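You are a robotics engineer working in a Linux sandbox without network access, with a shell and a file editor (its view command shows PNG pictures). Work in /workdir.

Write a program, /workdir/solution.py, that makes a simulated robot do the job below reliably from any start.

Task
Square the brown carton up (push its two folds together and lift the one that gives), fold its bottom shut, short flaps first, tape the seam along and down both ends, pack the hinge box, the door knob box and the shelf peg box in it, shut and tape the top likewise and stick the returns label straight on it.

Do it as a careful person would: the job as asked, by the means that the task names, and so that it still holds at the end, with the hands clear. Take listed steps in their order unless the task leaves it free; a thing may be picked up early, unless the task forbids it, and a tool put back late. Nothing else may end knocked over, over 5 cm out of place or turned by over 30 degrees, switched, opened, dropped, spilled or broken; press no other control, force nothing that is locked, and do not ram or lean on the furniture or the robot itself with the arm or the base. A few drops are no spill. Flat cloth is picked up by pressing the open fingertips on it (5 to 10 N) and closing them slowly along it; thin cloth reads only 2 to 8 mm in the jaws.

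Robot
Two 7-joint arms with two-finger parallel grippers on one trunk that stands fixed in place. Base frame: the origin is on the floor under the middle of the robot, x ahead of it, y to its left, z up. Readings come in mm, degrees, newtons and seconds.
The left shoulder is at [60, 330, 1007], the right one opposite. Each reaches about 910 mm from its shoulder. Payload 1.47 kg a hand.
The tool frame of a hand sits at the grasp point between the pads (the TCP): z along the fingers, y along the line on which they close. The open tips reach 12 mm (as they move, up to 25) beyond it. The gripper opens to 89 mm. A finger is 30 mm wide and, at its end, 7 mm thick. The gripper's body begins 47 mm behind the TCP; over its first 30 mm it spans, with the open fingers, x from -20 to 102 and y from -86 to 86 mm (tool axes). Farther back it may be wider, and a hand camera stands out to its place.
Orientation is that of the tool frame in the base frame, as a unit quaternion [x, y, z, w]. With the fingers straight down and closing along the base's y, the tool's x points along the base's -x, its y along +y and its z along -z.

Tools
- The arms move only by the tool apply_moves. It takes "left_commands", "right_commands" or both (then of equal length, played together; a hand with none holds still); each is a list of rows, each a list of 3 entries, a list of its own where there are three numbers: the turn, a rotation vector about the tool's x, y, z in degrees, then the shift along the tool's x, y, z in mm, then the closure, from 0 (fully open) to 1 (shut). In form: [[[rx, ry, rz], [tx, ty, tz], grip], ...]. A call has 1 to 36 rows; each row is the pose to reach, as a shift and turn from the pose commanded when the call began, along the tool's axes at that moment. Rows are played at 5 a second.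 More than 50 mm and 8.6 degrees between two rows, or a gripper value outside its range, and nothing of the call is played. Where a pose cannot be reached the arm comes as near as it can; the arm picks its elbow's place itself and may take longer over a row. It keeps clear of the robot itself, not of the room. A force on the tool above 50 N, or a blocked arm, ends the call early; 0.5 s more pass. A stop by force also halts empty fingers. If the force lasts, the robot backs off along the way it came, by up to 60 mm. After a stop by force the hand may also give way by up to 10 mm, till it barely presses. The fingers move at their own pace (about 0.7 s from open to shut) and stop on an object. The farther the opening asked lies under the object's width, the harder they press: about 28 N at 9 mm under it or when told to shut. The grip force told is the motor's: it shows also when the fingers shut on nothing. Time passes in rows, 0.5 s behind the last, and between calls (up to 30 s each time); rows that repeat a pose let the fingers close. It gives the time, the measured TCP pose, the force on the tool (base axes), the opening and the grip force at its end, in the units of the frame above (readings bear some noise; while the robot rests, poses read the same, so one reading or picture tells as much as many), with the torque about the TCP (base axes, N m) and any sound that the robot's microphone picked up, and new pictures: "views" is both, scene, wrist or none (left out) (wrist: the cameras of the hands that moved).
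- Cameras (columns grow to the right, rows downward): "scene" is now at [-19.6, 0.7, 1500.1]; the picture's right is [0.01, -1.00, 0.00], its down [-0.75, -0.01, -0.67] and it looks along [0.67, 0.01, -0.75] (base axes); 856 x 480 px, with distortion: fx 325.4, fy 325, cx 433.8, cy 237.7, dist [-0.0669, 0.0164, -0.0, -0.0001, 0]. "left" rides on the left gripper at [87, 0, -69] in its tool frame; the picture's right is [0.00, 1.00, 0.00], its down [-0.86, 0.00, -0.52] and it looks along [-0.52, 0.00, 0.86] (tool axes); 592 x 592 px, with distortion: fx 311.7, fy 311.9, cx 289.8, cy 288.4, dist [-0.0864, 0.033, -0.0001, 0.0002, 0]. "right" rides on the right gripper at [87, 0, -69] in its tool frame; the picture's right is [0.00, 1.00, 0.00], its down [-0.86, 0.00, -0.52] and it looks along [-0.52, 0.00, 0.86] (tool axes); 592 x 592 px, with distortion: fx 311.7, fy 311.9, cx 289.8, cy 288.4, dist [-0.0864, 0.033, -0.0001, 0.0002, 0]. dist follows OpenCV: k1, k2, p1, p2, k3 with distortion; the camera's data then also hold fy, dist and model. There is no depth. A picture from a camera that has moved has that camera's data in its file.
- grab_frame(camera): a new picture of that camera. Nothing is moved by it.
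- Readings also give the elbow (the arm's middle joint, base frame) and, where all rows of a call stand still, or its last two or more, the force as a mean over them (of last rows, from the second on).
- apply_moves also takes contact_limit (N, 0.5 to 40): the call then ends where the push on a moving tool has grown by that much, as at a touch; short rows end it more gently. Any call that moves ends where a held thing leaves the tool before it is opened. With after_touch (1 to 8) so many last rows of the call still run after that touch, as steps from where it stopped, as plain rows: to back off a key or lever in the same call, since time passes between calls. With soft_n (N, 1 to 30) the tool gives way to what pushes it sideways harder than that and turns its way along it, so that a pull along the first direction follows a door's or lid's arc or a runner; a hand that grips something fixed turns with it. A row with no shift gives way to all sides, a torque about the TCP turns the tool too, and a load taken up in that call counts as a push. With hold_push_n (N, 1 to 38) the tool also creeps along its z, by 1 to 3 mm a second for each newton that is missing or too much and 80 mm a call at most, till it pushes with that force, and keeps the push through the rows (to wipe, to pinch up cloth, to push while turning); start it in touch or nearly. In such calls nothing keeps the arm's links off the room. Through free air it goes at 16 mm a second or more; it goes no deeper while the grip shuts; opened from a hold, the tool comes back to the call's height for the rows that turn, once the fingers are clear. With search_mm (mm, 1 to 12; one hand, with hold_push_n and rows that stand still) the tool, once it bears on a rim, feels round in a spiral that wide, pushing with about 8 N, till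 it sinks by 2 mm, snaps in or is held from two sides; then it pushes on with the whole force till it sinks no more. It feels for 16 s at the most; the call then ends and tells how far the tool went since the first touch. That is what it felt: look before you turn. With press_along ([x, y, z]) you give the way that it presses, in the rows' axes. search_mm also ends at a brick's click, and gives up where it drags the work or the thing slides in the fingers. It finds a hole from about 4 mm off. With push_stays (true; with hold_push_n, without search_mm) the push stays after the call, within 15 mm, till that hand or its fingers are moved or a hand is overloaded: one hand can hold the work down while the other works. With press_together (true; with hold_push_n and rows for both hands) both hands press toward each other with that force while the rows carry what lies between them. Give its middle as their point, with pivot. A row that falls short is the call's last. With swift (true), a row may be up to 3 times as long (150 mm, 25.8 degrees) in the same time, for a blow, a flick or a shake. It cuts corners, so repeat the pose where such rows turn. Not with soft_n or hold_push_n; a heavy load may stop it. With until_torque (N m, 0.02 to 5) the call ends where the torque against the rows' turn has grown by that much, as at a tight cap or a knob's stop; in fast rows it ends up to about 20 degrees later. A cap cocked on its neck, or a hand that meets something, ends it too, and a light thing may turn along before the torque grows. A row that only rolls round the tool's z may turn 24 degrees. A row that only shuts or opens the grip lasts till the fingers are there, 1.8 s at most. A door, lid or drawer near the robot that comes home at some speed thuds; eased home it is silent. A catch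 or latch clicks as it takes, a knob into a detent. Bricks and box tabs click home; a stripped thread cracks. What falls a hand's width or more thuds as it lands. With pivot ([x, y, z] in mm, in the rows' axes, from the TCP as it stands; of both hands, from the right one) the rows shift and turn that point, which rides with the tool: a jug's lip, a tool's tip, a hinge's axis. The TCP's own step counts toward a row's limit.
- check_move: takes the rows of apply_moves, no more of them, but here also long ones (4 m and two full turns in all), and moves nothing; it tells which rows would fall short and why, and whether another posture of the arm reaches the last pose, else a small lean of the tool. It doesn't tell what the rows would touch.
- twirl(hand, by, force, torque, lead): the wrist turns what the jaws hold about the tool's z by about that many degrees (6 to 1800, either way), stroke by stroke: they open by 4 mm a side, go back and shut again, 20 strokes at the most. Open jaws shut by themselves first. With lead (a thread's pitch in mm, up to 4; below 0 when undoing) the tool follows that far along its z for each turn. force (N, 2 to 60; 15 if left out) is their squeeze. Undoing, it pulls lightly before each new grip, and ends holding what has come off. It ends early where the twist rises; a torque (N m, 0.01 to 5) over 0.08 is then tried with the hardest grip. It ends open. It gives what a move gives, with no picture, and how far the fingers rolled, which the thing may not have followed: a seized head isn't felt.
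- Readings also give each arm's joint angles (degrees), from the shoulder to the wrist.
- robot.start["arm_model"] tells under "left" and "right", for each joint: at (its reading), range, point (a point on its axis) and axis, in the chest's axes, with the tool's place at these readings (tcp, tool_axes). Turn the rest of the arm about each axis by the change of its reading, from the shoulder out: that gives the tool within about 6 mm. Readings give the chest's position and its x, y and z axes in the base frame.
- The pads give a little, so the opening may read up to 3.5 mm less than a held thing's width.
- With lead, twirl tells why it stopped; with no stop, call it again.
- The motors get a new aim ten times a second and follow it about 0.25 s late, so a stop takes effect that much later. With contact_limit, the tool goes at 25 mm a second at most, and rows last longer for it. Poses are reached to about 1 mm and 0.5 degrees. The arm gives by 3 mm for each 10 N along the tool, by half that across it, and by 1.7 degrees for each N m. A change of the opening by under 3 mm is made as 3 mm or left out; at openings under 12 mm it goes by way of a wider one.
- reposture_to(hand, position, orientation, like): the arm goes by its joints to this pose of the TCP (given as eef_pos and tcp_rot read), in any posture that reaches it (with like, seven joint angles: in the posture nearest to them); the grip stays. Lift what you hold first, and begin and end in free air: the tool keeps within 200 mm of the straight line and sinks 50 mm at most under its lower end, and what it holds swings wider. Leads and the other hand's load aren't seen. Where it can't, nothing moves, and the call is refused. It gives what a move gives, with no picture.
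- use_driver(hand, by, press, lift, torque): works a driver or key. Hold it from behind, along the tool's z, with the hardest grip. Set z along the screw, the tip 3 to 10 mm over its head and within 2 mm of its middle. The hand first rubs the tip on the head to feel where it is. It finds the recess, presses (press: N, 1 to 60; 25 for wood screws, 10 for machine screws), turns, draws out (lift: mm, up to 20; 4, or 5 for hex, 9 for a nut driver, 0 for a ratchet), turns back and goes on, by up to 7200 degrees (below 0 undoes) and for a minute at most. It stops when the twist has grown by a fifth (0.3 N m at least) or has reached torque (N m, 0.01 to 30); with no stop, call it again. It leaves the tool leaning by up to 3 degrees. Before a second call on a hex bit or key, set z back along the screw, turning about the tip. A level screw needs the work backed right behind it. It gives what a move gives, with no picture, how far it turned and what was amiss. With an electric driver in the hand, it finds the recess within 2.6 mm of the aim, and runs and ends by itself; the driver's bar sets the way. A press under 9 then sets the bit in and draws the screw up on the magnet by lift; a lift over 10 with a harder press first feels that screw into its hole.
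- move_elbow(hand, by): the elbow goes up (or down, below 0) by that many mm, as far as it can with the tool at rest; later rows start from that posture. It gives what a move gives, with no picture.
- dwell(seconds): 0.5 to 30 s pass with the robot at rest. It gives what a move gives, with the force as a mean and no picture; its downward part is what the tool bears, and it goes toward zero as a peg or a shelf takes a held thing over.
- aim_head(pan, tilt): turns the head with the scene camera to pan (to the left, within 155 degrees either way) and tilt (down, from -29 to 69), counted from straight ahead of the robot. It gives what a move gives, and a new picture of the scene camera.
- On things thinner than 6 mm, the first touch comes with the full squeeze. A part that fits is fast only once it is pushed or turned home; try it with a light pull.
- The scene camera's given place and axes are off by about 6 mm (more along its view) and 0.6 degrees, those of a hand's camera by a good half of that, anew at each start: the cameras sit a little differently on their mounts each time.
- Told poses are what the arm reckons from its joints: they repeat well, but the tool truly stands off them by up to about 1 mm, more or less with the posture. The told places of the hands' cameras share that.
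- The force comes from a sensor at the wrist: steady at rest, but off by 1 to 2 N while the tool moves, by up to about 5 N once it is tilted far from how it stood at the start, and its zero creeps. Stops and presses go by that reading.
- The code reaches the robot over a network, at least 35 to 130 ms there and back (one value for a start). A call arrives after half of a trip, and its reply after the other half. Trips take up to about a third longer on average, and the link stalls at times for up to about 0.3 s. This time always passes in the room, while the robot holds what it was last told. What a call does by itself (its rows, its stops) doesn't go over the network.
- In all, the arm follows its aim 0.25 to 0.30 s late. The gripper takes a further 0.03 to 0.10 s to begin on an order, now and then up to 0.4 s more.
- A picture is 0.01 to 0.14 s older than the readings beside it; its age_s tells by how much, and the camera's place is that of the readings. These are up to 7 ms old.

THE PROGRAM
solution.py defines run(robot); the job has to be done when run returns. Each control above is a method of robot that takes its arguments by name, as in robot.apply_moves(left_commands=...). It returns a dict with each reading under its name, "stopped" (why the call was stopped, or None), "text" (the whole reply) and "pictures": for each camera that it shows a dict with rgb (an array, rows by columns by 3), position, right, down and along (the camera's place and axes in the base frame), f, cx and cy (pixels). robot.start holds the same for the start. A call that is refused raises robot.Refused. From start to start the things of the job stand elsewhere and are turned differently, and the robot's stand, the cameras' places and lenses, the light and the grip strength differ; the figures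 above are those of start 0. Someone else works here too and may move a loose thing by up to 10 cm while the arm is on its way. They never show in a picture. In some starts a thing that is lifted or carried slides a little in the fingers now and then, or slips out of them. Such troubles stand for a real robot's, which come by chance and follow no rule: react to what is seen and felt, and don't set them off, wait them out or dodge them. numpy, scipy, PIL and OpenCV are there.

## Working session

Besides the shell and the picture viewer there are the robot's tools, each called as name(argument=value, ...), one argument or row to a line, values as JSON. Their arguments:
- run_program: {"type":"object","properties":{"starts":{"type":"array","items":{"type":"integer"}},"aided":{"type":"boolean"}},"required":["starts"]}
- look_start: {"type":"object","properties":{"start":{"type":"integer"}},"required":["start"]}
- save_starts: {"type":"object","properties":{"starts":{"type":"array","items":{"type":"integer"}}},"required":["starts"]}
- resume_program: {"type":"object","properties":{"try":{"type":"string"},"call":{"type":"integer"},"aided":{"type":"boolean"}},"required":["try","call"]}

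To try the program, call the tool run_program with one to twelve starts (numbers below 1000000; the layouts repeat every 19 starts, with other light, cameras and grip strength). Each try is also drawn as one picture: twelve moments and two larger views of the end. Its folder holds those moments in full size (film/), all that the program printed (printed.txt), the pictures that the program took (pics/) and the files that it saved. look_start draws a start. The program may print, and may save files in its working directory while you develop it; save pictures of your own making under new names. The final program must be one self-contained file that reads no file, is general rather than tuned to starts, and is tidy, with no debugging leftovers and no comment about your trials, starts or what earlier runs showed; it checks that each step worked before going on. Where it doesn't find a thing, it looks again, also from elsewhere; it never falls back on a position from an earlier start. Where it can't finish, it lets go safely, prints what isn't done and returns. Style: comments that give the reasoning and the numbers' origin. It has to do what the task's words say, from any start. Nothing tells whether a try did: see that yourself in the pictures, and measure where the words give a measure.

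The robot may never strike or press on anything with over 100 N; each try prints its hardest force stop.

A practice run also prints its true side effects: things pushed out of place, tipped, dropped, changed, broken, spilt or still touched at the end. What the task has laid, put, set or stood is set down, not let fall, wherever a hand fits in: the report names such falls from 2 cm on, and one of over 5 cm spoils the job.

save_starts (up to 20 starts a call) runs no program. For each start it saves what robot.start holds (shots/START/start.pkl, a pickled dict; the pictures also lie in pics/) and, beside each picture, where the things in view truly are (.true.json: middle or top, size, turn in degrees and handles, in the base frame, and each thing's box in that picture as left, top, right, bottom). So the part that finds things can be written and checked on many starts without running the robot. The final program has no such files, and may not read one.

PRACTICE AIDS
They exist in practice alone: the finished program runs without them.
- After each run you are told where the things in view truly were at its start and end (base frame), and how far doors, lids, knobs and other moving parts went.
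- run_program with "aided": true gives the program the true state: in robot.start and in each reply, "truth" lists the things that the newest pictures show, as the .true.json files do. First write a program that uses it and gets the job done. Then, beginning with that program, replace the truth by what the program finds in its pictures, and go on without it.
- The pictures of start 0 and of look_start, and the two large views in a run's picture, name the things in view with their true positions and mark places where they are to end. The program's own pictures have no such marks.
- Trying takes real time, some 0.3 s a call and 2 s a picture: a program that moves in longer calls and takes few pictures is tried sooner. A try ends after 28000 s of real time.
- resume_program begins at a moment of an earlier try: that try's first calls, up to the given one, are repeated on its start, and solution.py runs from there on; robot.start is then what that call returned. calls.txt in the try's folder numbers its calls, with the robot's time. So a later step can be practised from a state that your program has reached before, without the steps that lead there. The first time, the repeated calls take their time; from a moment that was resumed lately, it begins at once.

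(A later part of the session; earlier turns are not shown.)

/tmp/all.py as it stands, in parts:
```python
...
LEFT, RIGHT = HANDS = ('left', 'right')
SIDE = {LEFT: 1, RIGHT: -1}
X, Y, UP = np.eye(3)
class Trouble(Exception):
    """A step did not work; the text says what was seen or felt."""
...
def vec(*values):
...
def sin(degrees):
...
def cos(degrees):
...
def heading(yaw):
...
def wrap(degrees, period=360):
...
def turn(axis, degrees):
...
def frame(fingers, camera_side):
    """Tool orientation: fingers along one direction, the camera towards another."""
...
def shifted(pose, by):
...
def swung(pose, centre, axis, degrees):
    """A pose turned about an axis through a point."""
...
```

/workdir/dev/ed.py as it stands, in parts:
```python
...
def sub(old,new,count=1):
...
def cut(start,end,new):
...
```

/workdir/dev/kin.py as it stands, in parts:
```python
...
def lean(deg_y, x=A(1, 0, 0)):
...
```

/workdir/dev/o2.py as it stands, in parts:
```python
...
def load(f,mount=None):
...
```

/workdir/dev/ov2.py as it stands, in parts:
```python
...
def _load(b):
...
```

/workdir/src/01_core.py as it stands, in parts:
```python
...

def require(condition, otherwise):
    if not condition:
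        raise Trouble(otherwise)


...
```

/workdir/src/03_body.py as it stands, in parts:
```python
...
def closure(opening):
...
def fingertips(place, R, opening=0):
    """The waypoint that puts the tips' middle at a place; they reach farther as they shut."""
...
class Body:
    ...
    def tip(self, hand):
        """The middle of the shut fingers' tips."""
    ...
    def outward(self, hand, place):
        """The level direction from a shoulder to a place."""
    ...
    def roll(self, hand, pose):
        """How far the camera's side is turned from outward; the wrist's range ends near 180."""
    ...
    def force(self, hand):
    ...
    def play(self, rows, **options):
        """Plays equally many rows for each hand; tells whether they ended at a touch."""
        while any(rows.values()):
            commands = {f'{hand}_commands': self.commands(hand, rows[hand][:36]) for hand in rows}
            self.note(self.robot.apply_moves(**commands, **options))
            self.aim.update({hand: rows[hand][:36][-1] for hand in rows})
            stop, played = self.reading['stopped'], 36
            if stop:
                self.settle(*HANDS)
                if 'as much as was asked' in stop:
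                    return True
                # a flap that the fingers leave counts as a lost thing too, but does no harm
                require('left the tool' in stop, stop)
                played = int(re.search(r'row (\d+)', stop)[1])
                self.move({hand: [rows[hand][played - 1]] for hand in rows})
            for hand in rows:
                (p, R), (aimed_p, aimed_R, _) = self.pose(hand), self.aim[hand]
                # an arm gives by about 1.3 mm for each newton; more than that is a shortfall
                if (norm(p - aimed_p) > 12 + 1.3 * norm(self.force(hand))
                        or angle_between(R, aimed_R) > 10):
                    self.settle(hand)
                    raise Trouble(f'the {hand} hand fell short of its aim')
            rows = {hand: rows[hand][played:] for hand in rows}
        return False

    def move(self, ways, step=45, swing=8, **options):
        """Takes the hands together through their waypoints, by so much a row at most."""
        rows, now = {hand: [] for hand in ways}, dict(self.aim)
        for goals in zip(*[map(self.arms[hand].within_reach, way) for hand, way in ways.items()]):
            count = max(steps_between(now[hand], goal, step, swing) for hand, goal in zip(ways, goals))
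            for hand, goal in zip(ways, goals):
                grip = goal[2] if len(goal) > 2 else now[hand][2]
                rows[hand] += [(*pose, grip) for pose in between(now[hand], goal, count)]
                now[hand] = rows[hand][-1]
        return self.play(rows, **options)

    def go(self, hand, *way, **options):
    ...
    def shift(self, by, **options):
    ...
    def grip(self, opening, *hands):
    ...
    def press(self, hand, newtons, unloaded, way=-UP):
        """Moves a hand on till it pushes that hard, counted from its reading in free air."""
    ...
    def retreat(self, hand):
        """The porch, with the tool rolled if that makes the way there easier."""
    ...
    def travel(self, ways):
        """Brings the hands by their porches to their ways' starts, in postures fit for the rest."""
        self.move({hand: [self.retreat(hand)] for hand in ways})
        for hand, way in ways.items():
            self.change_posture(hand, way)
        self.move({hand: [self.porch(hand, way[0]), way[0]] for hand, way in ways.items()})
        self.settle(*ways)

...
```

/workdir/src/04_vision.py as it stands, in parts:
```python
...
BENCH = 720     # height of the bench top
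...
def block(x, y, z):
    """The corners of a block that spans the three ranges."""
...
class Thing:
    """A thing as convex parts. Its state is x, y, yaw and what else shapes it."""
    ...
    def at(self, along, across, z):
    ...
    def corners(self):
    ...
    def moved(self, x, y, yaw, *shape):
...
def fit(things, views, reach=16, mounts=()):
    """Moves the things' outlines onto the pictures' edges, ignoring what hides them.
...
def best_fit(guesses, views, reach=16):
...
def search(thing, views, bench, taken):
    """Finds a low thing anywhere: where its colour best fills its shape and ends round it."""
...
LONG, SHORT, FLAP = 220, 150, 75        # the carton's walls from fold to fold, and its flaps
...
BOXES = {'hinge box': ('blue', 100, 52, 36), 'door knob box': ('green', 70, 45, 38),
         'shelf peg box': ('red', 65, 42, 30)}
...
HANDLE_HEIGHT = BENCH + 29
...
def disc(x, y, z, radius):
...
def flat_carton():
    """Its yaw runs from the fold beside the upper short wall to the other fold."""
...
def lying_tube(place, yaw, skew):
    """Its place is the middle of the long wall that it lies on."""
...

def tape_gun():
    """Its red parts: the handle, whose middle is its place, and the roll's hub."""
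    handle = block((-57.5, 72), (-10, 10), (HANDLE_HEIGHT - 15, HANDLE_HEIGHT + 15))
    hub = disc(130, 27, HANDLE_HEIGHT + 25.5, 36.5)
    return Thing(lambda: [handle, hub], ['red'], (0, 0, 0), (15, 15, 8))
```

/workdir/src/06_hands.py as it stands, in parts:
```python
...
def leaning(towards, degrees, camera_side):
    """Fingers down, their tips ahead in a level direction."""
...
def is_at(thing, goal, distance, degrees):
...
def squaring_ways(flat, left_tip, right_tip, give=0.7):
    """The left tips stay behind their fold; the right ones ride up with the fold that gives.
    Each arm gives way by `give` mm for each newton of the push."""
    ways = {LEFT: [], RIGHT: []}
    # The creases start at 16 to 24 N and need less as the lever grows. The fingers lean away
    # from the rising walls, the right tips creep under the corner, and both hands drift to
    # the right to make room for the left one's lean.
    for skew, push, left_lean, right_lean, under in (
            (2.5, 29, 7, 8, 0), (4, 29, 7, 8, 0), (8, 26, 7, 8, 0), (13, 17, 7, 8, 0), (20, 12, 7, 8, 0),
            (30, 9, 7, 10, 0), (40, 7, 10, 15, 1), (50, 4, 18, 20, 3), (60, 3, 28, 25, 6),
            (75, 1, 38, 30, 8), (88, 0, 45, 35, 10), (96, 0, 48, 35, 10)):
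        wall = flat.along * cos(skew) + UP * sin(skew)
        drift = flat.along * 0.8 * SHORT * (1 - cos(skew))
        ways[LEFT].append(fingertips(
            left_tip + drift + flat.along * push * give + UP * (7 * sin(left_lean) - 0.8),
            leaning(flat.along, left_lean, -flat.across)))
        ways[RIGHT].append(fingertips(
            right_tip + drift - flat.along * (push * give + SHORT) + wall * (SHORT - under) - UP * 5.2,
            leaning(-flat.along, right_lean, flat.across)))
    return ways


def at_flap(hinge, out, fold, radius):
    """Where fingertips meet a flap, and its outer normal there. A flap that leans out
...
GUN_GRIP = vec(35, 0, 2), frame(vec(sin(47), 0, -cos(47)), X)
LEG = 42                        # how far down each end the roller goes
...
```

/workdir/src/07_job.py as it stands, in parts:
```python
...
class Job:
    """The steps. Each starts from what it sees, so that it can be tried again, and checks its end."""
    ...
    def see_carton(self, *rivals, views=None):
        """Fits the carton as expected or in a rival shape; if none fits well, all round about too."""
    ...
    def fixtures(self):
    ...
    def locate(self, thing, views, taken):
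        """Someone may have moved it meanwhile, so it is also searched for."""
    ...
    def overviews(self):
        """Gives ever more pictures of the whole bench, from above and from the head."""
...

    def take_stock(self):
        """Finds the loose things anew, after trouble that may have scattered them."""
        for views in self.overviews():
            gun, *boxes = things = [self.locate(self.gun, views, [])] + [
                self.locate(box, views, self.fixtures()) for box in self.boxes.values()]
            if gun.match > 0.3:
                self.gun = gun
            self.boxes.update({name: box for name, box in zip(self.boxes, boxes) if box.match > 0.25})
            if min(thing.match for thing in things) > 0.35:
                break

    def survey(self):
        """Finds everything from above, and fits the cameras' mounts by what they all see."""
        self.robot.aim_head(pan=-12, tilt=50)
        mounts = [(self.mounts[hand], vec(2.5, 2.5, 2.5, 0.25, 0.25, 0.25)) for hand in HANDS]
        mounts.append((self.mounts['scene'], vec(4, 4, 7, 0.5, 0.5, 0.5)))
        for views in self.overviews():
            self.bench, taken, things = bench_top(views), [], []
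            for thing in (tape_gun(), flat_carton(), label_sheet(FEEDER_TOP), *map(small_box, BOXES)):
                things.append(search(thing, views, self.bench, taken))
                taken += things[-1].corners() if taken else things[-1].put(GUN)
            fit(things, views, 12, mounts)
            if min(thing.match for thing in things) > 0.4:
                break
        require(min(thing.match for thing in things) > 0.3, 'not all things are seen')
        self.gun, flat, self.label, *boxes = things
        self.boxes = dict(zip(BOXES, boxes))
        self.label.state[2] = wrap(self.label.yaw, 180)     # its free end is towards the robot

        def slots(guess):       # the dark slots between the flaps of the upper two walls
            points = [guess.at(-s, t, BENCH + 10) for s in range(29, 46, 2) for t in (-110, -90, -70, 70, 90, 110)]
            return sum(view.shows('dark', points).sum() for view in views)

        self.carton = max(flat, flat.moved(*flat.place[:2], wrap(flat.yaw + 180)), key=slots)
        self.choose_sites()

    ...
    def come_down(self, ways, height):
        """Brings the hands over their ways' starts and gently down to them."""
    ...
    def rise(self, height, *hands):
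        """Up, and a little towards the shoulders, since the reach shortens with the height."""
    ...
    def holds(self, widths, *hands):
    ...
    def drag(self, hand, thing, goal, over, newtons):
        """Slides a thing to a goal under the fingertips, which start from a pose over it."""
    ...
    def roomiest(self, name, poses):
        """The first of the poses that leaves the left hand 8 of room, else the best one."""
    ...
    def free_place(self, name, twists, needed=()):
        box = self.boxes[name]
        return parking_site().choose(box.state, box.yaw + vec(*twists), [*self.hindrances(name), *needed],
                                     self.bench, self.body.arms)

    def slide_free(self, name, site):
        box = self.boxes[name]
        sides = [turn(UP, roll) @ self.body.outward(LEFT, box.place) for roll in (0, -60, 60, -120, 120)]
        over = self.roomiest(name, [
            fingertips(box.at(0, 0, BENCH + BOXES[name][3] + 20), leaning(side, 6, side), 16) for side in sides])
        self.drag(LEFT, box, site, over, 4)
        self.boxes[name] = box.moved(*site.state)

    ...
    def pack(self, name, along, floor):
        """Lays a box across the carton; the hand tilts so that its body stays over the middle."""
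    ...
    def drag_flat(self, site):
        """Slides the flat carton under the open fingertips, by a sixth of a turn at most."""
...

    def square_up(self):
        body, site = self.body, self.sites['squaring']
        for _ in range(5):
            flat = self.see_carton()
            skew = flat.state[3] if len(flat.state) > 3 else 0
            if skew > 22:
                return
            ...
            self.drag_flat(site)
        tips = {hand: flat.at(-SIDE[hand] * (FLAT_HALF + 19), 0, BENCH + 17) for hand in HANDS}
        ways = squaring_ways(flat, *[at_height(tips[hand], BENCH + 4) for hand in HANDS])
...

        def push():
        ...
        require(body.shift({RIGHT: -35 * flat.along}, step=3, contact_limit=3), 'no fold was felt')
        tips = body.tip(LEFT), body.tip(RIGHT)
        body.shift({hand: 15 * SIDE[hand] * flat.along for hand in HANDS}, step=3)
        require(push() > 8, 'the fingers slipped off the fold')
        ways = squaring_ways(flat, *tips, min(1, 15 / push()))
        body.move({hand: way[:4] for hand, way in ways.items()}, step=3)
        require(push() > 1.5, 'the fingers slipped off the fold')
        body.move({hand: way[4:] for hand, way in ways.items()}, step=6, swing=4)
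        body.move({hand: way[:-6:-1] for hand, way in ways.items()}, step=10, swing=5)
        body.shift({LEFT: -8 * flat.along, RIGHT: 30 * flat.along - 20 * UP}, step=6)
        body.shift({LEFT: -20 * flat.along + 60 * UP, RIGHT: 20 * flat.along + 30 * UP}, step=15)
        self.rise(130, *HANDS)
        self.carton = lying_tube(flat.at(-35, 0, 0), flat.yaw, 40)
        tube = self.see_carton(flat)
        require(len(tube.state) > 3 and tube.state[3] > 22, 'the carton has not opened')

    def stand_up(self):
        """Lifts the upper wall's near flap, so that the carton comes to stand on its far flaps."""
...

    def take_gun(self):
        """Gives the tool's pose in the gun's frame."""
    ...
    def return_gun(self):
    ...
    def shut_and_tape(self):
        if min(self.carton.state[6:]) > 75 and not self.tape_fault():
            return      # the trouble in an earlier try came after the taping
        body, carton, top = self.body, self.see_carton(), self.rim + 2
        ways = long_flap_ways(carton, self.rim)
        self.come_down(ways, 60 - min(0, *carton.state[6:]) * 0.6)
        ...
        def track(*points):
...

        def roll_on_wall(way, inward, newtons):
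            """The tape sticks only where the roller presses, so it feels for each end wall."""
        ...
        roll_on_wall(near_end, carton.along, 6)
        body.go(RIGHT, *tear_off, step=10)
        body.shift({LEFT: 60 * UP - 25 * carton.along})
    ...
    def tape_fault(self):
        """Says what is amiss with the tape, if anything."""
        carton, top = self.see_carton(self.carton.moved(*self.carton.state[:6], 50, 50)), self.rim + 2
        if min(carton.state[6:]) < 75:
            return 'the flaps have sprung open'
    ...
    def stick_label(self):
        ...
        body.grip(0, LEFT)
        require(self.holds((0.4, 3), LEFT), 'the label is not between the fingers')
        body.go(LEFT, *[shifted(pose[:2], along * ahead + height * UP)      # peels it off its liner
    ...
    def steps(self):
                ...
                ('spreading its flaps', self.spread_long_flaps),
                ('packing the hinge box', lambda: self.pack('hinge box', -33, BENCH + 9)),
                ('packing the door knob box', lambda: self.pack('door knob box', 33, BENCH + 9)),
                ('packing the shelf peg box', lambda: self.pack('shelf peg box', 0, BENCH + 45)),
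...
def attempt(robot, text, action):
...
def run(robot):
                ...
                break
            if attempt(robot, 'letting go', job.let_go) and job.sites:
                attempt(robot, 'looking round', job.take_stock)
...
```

```bash
cd /workdir; cat > /tmp/s1.py <<'P'
exec(open('/workdir/dev/o2.py').read())
import re
for d in sorted(glob.glob('runs/06[138]_*')):
    log=open(d+'/log.txt').read(); m=re.search(r'\[13\] #(\d+)',log); m2=re.search(r'\[10\] #(\d+)',log)
    if not m: continue
    T={}; out=[]
    for f in sorted(glob.glob(d+'/0*_left.pkl')+glob.glob(d+'/0*_right.pkl')+glob.glob(d+'/0*_scene.pkl')):
        n=int(f.split('/')[-1][:4])
        if int(m2[1])<n<=int(m[1]): T.update({t['name']:t for t in pickle.load(open(f,'rb'))[1] or []})
    t=T['brown carton']; yaw=wrap(t['yaw'],180); c=vec(*t['centre'])+75*heading(yaw+90)
    print(d[5:],*[f"{((vec(*T[n]['centre'])-c)@heading(yaw)):.0f}/{((vec(*T[n]['centre'])-c)@heading(yaw+90)):.0f}/{wrap(T[n]['yaw']-yaw-90,180):.0f}/{T[n]['centre'][2]:.0f}" for n in BOXES])
P
python3 /tmp/s1.py; cd runs;  python3 ../dev/mont.py a 3 0.85 068_start15/0324_right.png 068_start15/0330_right.png 068_start15/0391_right.png
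```

```text
063_start1 -32/7/0/745 28/9/0/746 -2/10/1/778
063_start11 -32/9/0/745 30/11/0/746 -1/9/1/778
063_start12 -31/3/0/745 28/9/0/746 -2/9/0/778
063_start3 -34/12/0/745 30/11/1/746 -6/11/0/778
063_start4 -34/9/0/745 26/8/0/746 -5/9/0/778
063_start6 -34/8/0/745 28/6/-1/746 -2/11/0/778
063_start7 -32/11/0/744 29/9/0/746 0/11/0/778
063_start9 -35/8/0/745 25/9/0/745 -5/9/1/778
068_start13 -34/8/0/745 27/8/0/746 -2/9/0/778
068_start14 -32/4/1/745 29/3/0/746 -3/7/0/778
068_start16 -37/8/1/745 24/9/0/745 -4/11/1/778
068_start39 -33/8/1/745 28/10/0/746 -3/10/1/778
068_start41 -31/11/0/745 30/12/0/746 -1/12/0/778
068_start44 -31/8/0/744 29/8/0/746 -2/11/0/778
068_start45 -30/9/3/744 29/13/2/746 1/11/2/778
068_start50 -33/2/0/745 27/10/-1/746 -2/10/0/778
```

View /workdir/v/a.png

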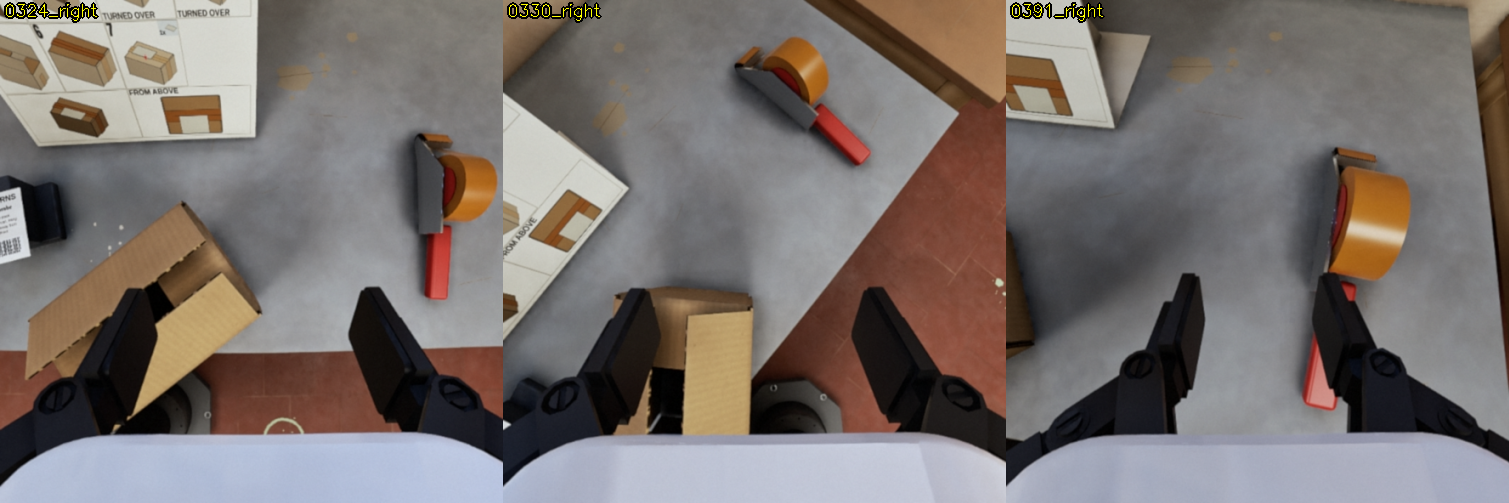

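```bash
cd /workdir; python3 - <<'P'
exec(open('/workdir/dev/ed.py').read())
# squaring
cut("    # The creases start at 16 to 24 N","    return ways\n\n\ndef at_flap",'''    # The creases start at 16 to 24 N and need less as the lever grows. The fingers lean away
    # from the rising walls, and both hands drift to the right to make room for the left one's
    # lean. The right tips stay in the notch of the corner: 8 lower, the step in the fingers'
    # backs would come to stand on the wall's edge.
    for skew, push, left_lean, right_lean in (
            (2.5, 29, 7, 8), (4, 29, 7, 8), (8, 26, 7, 8), (13, 17, 7, 8), (20, 12, 7, 8), (30, 9, 7, 10),
            (40, 7, 10, 15), (50, 4, 18, 20), (60, 3, 28, 25), (75, 1, 38, 30), (88, 0, 45, 35),
            (96, 0, 48, 35)):
        corner = flat.along * (SHORT * cos(skew) - SHORT) + UP * ((SHORT - 1.5) * sin(skew) - 5.2)
        drift = flat.along * 0.8 * SHORT * (1 - cos(skew))
        ways[LEFT].append(fingertips(
            left_tip + drift + flat.along * push * give + UP * (7 * sin(left_lean) - 0.8),
            leaning(flat.along, left_lean, -flat.across)))
        ways[RIGHT].append(fingertips(right_tip + drift + corner - flat.along * push * give,
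                                      leaning(-flat.along, right_lean, flat.across)))
''')
cut("    def square_up(self):","        tips = {hand: flat.at(-SIDE",'''    def see_opening(self):
        """How far the lying carton has opened; after a try it may have stayed anywhere on the way."""
        carton = self.carton
        if len(carton.state) == 3:
            self.see_carton()
            return 0
        return self.see_carton(*[lying_tube(carton.at(along, 0, 0), carton.yaw, skew)
                                 for along, skew in ((-40, 3), (0, 3), (45, 40), (90, 40))]).state[3]

    def push_tube_back(self, site):
        """Pushes the upper right corner; the tube slides before its creases give."""
        tube, skew = self.carton, self.carton.state[3]
        lag = (tube.place - site.at(-35, 0, 0)) @ tube.along
        if lag > 45:
            corner = tube.at(LONG / 2 + SHORT * cos(skew), 0, BENCH + SHORT * sin(skew) - 5)
            way = [fingertips(corner + along * tube.along, leaning(-tube.along, 8, tube.across))
                   for along in (28, -lag, 30 - lag)]
            self.come_down({RIGHT: way}, 70)
            self.body.go(RIGHT, *way, step=8, contact_limit=10)
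            self.rise(120, RIGHT)
            self.carton = lying_tube(tube.at(-lag, 0, 0), tube.yaw, skew)

    def square_up(self):
        body, site = self.body, self.sites['squaring']
        for _ in range(5):
            skew, flat = self.see_opening(), self.carton
            if skew > 22:
                self.push_tube_back(site)
                return
            if skew:        # an earlier try has left it all but flat
                flat = self.carton = flat_carton().moved(*flat.at(SHORT / 2, 0, 0)[:2], flat.yaw)
            if skew > 6 or is_at(flat, site, 18, 8):
                break
            self.drag_flat(site)
''')
cut("        tips = body.tip(LEFT), body.tip(RIGHT)\n","    def stand_up(self):",'''        tips = body.tip(LEFT), body.tip(RIGHT)
        self.carton = lying_tube(flat.at(-35, 0, 0), flat.yaw, 40)      # as it will spring back
        body.shift({hand: 15 * SIDE[hand] * flat.along for hand in HANDS}, step=3)
        require(push() > 8, 'the fingers slipped off the fold')
        ways = squaring_ways(flat, *tips, min(1, 15 / push()))
        body.move({hand: way[:4] for hand, way in ways.items()}, step=3)
        require(push() > 1.5, 'the fingers slipped off the fold')
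        body.move({hand: way[4:] for hand, way in ways.items()}, step=6, swing=4)
        body.move({hand: way[:-6:-1] for hand, way in ways.items()}, step=10, swing=5, contact_limit=12)
        body.shift({LEFT: -8 * flat.along, RIGHT: 30 * flat.along}, step=6)
        body.shift({LEFT: -20 * flat.along + 60 * UP, RIGHT: 20 * flat.along + 10 * UP}, step=15)
        self.rise(130, *HANDS)
        require(self.see_opening() > 22, 'the carton has not opened')
        self.push_tube_back(site)

''')
# moving
sub('''def require(condition''','''class Shortfall(Trouble):
    """A hand did not get as far as it was sent."""


def require(condition''')
sub("raise Trouble(f'the {hand} hand fell short of its aim')","raise Shortfall(f'the {hand} hand fell short of its aim')")
sub("grip = goal[2] if len(goal) > 2 else now[hand][2]","grip = goal[2] if len(goal) > 2 and hand not in self.load else now[hand][2]")
sub('''        self.move({hand: [self.retreat(hand)] for hand in ways})
''','''        with suppress(Shortfall):       # near the porch will do, since the posture changes next
            self.move({hand: [self.retreat(hand)] for hand in ways})
''')
sub("import re\n","import re\nfrom contextlib import suppress\n")
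sub('''            if attempt(robot, 'letting go', job.let_go) and job.sites:''','''            if any(attempt(robot, 'letting go', job.let_go) for _ in range(3)) and job.sites:''')
# taping
cut("        def roll_on_wall(way, inward, newtons):","        body.go(RIGHT, *tear_off, step=10)",'''        def roll(way, inward, newtons):
            """The tape sticks only where the roller presses, so it feels for each face, and goes
            on from where it has found it. Gives how far off the way that is."""
            body.press(RIGHT, newtons, weight, inward)
            felt = body.aim[RIGHT][0] - way[0][0]
            body.go(RIGHT, *[shifted(pose, felt) for pose in way], step=5)
            return felt

        # The roller, 20 thick, gives by 17 under the push on a wall, and would catch on the far
        # edge; so it is led out and over that before it is pressed on the top.
        down = track((190, 90, 30), (150, 20, 15), (140, -LEG, 8), (126, -LEG, 8))
        far_end = track((116, -LEG, 8), (116, -2, 8), (120, 6, 10), (122, 13, 12), (119, 13, 14))
        first_stretch = track((110, 3, 14), (90, 3, 20), (45, 3, 25))
        seam = track((0, 4, 30), (-50, 4, 40), (-100, 4, 45), (-122, 4, 48), (-130, 4, 50), (-138, -1, 51),
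                     (-142, -6, 52), (-142, -16, 52))
        near_end = track((-122, -16, 52), (-122, -LEG, 52))
        tear_off = track((-150, -LEG, 52), (-200, -40, 52), (-235, 0, 52), (-235, 80, 45))
        body.travel({RIGHT: down + far_end + seam + tear_off})
        body.go(RIGHT, *down, step=15, swing=4)
        weight = body.force(RIGHT)
        roll(far_end, -carton.along, 7.5)       # a new strip takes from about 4 N on
        felt = roll(first_stretch, -UP, 10)
        # The tape now holds the flaps; the left hand makes way, and holds the carton against the roller.
        body.shift({LEFT: 70 * UP - 10 * carton.along + 20 * carton.across})
        R = frame(0.3 * carton.along - carton.across - 1.1 * UP, -carton.along)
        self.come_down({LEFT: [fingertips(carton.at(-30, 58, top + 18), R)]}, 50)
        body.press(LEFT, 11, body.force(LEFT))
        body.go(RIGHT, *[shifted(pose, felt) for pose in seam], step=6)
        for _ in range(6):      # on a carton that has been drawn along, the roller is still on top
            if (body.force(RIGHT) - weight)[2] > 6:
                body.shift({RIGHT: -10 * carton.along}, step=5)
        weight = body.force(RIGHT)
        roll(near_end, carton.along, 6)
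''')
sub("self.see_carton(self.carton.moved(*self.carton.state[:6], 50, 50)), self.rim + 2\n        if min(carton.state[6:]) < 75:","self.see_carton(), self.rim + 2\n        if min(carton.state[6:]) < 68:      # loose, they spring back to about 53")
sub("if min(self.carton.state[6:]) > 75 and not self.tape_fault():","if min(self.carton.state[6:]) > 68 and not self.tape_fault():")
sub("self.holds((0.4, 3), LEFT)","self.holds((0.1, 4), LEFT)")
sub("self.pack('hinge box', -33,","self.pack('hinge box', -29,")
sub("self.pack('door knob box', 33,","self.pack('door knob box', 36,")
cut("        box = self.boxes[name]\n        sides = [turn(UP, roll)","        self.drag(LEFT, box, site, over, 4)",'''        """By its top, off the middle if that lies under the label's free end."""
        box, (_, length, width, height) = self.boxes[name], BOXES[name]
        sides = [turn(UP, roll) @ self.body.outward(LEFT, box.place) for roll in (0, -40, 40, -80, 80, -120, 120)]
        spots = [box.at(s * length, t * width, BENCH + height + 20)
                 for s in (0, -0.35, 0.35) for t in (0, -0.4, 0.4)]
        over = self.roomiest(name, [fingertips(spot, leaning(side, 6, side), 16 * (spot is spots[0]))
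                                    for spot in spots for side in sides])
''')
P
cat > /tmp/g1.py <<'P'
exec(open('/workdir/dev/o2.py').read())
for n in ('0324_right','0391_right'):
    v,T=load('068_start15/'+n); print(T['red tape gun'])
print(load('068_start15/0301_right')[1]['red tape gun'])
P
python3 /tmp/g1.py
```

```text
Traceback (most recent call last):
  File "/tmp/g1.py", line 3, in <module>
    v,T=load('068_start15/'+n); print(T['red tape gun'])
                                      ~^^^^^^^^^^^^^^^^
KeyError: 'red tape gun'
```

```bash
cd /workdir; cat > /tmp/g1.py <<'P'
exec(open('/workdir/dev/o2.py').read())
for f in sorted(glob.glob('runs/068_start15/0[345]*_right.pkl')):
    v,T=load(f)
    if 'red tape gun' in T: print(f[-14:],T['red tape gun']); 
P
python3 /tmp/g1.py | sed -n '1p;3p' | cut -c1-420
```

```text
0301_right.pkl {'name': 'red tape gun', 'centre': [663.0, -609.0, 749.0], 'size': [307.0, 125.0, 58.0], 'yaw': 10.0, 'tilt': 0, 'foot_top_z': [720.0, 778.0], 'handles': [[573.0, -642.0, 749.0]]}
0339_right.pkl {'name': 'red tape gun', 'centre': [688.0, -724.0, 766.0], 'size': [307.0, 125.0, 58.0], 'yaw': -3.0, 'tilt': 90, 'foot_top_z': [686.0, 845.0], 'handles': [[597.0, -718.0, 738.0]]}
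```

```bash
cd /workdir; python3 - <<'P'
exec(open('/workdir/dev/ed.py').read())
cut("def tape_gun():",None,'''HANDLE = block((-57.5, 72), (-10, 10), (-15, 15))


def tape_gun():
    """Its red parts: the handle, whose middle is its place, and the roll's hub."""
    parts = [HANDLE + HANDLE_HEIGHT * UP, disc(130, 27, HANDLE_HEIGHT + 25.5, 36.5)]
    return Thing(lambda: parts, ['red'], (0, 0, 0), (15, 15, 8))


def fallen_gun(handle, twist, roll):
    """The handle and the tape roll of a gun that lies rolled by quarter turns about its handle.
    On edge it rests on the handle's end, and on its nose or its tape roll."""
    pitch, height = {0: (0, 29), 90: (7, 18), 180: (0, 26), 270: (21, 30)}[roll]

    def parts(roll):
        R = turn(Y, -pitch) @ turn(X, roll)
        return [part @ R.T + (BENCH + height) * UP
                for part in (HANDLE, np.vstack([disc(130, 27, z, 56) for z in (-25, 25)]))]
    return Thing(parts, ['red', 'card'], (*handle.place[:2], handle.yaw + twist, roll), (15, 15, 8, 2))

''')
cut("    def take_stock(self):","    def survey(self):",'''    def locate_gun(self, views):
        """After a fall it may lie on any side. Its handle alone looks alike on all of them."""
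        gun = self.locate(tape_gun().moved(*self.gun.state[:3]), views, [])
        if gun.match > 0.6:
            return gun
        bar = Thing(lambda: [HANDLE + HANDLE_HEIGHT * UP], ['red'], (0, 0, 0), (15, 15, 8))
        handle = search(bar, views, self.bench, [])
        fallen = best_fit([fallen_gun(handle, twist, roll)
                           for twist in (0, 180) for roll in (0, 90, 180, 270)], views)
        return fallen if abs(fallen.state[3]) > 45 and fallen.match > gun.match else gun

    def take_stock(self):
        """Finds the loose things anew, after trouble that may have scattered them."""
        for views in self.overviews():
            gun, *boxes = things = [self.locate_gun(views)] + [
                self.locate(box, views, self.fixtures()) for box in self.boxes.values()]
            if gun.match > 0.3:
                self.gun = gun
            self.boxes.update({name: box for name, box in zip(self.boxes, boxes) if box.match > 0.25})
            if min(thing.match for thing in things) > 0.35:
                break

''')
sub('''    def take_gun(self):''','''    def roll_gun_back(self):
        """Twists a fallen gun by its handle beyond the point where it tips on to its next side."""
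        body = self.body
        for _ in range(3):
            if len(self.gun.state) == 3:
                return
            gun, handle = self.gun, self.gun.corners()[0].mean(0)
            # the lift keeps the lower finger's knuckle off the bench
            twist, lift = {1: (-55, 22), 2: (-78, 42), 3: (55, 22)}[round(gun.state[3] / 90)]
            grasp = gun.at(12, 0, max(handle[2] + 4, BENCH + 32)), turn(UP, gun.yaw) @ GUN_GRIP[1]
            way = [shifted(swung(grasp, handle, gun.along, twist * share), lift * share * UP)
                   for share in np.linspace(0, 1, 6)]
            self.come_down({RIGHT: [(*grasp, closure(60)), *way]}, 120)
            body.grip(0, RIGHT)
            require(self.holds((17, 36), RIGHT), 'the fingers missed the handle')
            body.go(RIGHT, *way, step=8, swing=4)
            body.grip(46, RIGHT)
            body.shift({RIGHT: -50 * way[-1][1][:, 2]}, step=10)
            self.rise(200, RIGHT)
            self.take_stock()
        require(len(self.gun.state) == 3, 'the gun does not lie on its plate')

    def take_gun(self):''')
cut("        if min(self.carton.state[6:]) > 68 and not","        body, carton, top = self.body, self.see_carton(), self.rim + 2\n        ways = long_flap_ways",'''        self.roll_gun_back()
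        if min(self.carton.state[6:]) > 68 and not self.tape_fault():   # from an earlier try
            if self.gun_home:
                self.take_gun()
                self.rise(200, RIGHT)
                self.return_gun()
            return
''')
P
cat > /tmp/g1.py <<'P'
exec(open('/workdir/dev/o2.py').read())
j=Job.__new__(Job); S,_,_=_load(pickle.loads(open('runs/068_start15/state_362.pkl','rb').read())[2]); vars(j).update(S)
for names in (['0323_left','0324_right','0326_left','0327_right','0329_left','0330_right','0333_scene'],):
    V=[load('068_start15/'+n,j.mounts[n[5:]])[0] for n in names]
    t=time.time(); g=j.locate_gun(V); print(g.state,g.match,time.time()-t)
    bar = Thing(lambda: [HANDLE + HANDLE_HEIGHT * UP], ['red'], (0, 0, 0), (15, 15, 8)); h=search(bar,V,j.bench,[]); print(h.state,h.match)
    for tw in (0,180):
        for r in (0,90,180,270):
            f=fallen_gun(h,tw,r); fit([f],V); print(tw,r,f.state,round(f.match,2))
    print(j.locate(j.gun,V,[]).match)
P
python3 /tmp/g1.py
```

```text
[ 593.6 -715.3   -2.3   90.2] 0.596837840127674 1.3406457901000977
[ 593.1 -708.    -9. ] 0.55625
0 0 [ 592.8 -707.8   -9.     0.6] 0.24
0 90 [ 593.6 -715.3   -2.3   90.2] 0.6
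0 180 [ 606.  -711.9   -8.4  181.4] 0.32
0 270 [ 591.7 -716.1   -6.   270.6] 0.4
180 0 [ 604.1 -709.6  170.9   -0.6] 0.29
180 90 [ 595.1 -715.7  167.2   90. ] 0.3
180 180 [ 592.9 -710.3  171.   179. ] 0.27
180 270 [ 597.9 -707.4  158.5  270.1] 0.28
0.12734227885232596
```

```bash
cd /workdir; wc -l src/*; ls dev; ls runs | tail -5; cat dev/mk3.sh; cat dev/M
```

```text
  107 src/01_core.py
   85 src/02_arm.py
  204 src/03_body.py
  353 src/04_vision.py
   97 src/05_plan.py
  130 src/06_hands.py
  809 src/07_job.py
 1785 total
L
M
T.sh
e1.py
e10.py
e11.py
e12.py
e13.py
e14.py
e15.py
e16.py
e17.py
e18.py
e19.py
e2.py
e20.py
e21.py
e22.py
e23.py
e24.py
e25.py
e26.py
e27.py
e28.py
e29.py
e3.py
e30.py
e31.py
e32.py
e33.py
e34.py
e35.py
e4.py
e5.py
e6.py
e7.py
e8.py
e9.py
ed.py
flip0.py
gripview.py
gun0.py
kin.py
km.py
lay.py
lay0.pkl
lay1.pkl
lay10.pkl
lay11.pkl
lay12.pkl
lay13.pkl
lay14.pkl
lay15.pkl
lay16.pkl
lay17.pkl
lay18.pkl
lay2.pkl
lay3.pkl
lay4.pkl
lay5.pkl
lay6.pkl
lay7.pkl
lay8.pkl
lay9.pkl
lib0.py
mk.sh
mk2.sh
mk3.sh
mock.py
mont.py
o2.py
off.py
ov.py
ov2.py
rect.py
s1.py
t1.py
t2.py
x_sq.py
x_tp.py
068_start41
068_start44
068_start45
068_start50
069_start44
#!/bin/bash
# mk3.sh [run callno] [LAST=n] [extra.py] : whole program with overlay, optionally resuming
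cd /workdir; python3 - "$@" <<'P'
import sys,glob,pickle,base64,re
s=''.join(open(f).read() for f in sorted(glob.glob('src/0*.py')))+open('dev/ov.py').read()+open('dev/ov2.py').read()
a=sys.argv[1:]; rest=[x for x in a if '=' in x or x.endswith('.py')]; a=[x for x in a if x not in rest]
if a:
    d=sorted(glob.glob(f'runs/{a[0]}*'))[0]; n=int(d.split('start')[1].split('_')[0])
    s+='from numpy import array\nMODEL='+repr(pickle.load(open(f'shots/{n%19}/start.pkl','rb'))['arm_model'])+'\n'
    s+='RESUME='+repr(base64.b64encode(open(f'{d}/state_{a[1]}.pkl','rb').read()))+'\n'; print(d)
for x in rest: s+=(open('dev/'+x).read() if x.endswith('.py') else x+'\n')
open('solution.py','w').write(s); compile(s,'s','exec')
P
#!/bin/bash
cd /workdir; export OMP_NUM_THREADS=1
python3 dev/mock.py $1 0 1 2 3 4 5 6 7 8 9 > /tmp/m1.txt 2>&1 & python3 dev/mock.py $1 10 11 12 13 14 15 16 17 18 > /tmp/m2.txt 2>&1; wait; cat /tmp/m1.txt /tmp/m2.txt | sed 's/  */ /g;s/\[ /[/g' | cut -c1-170
```

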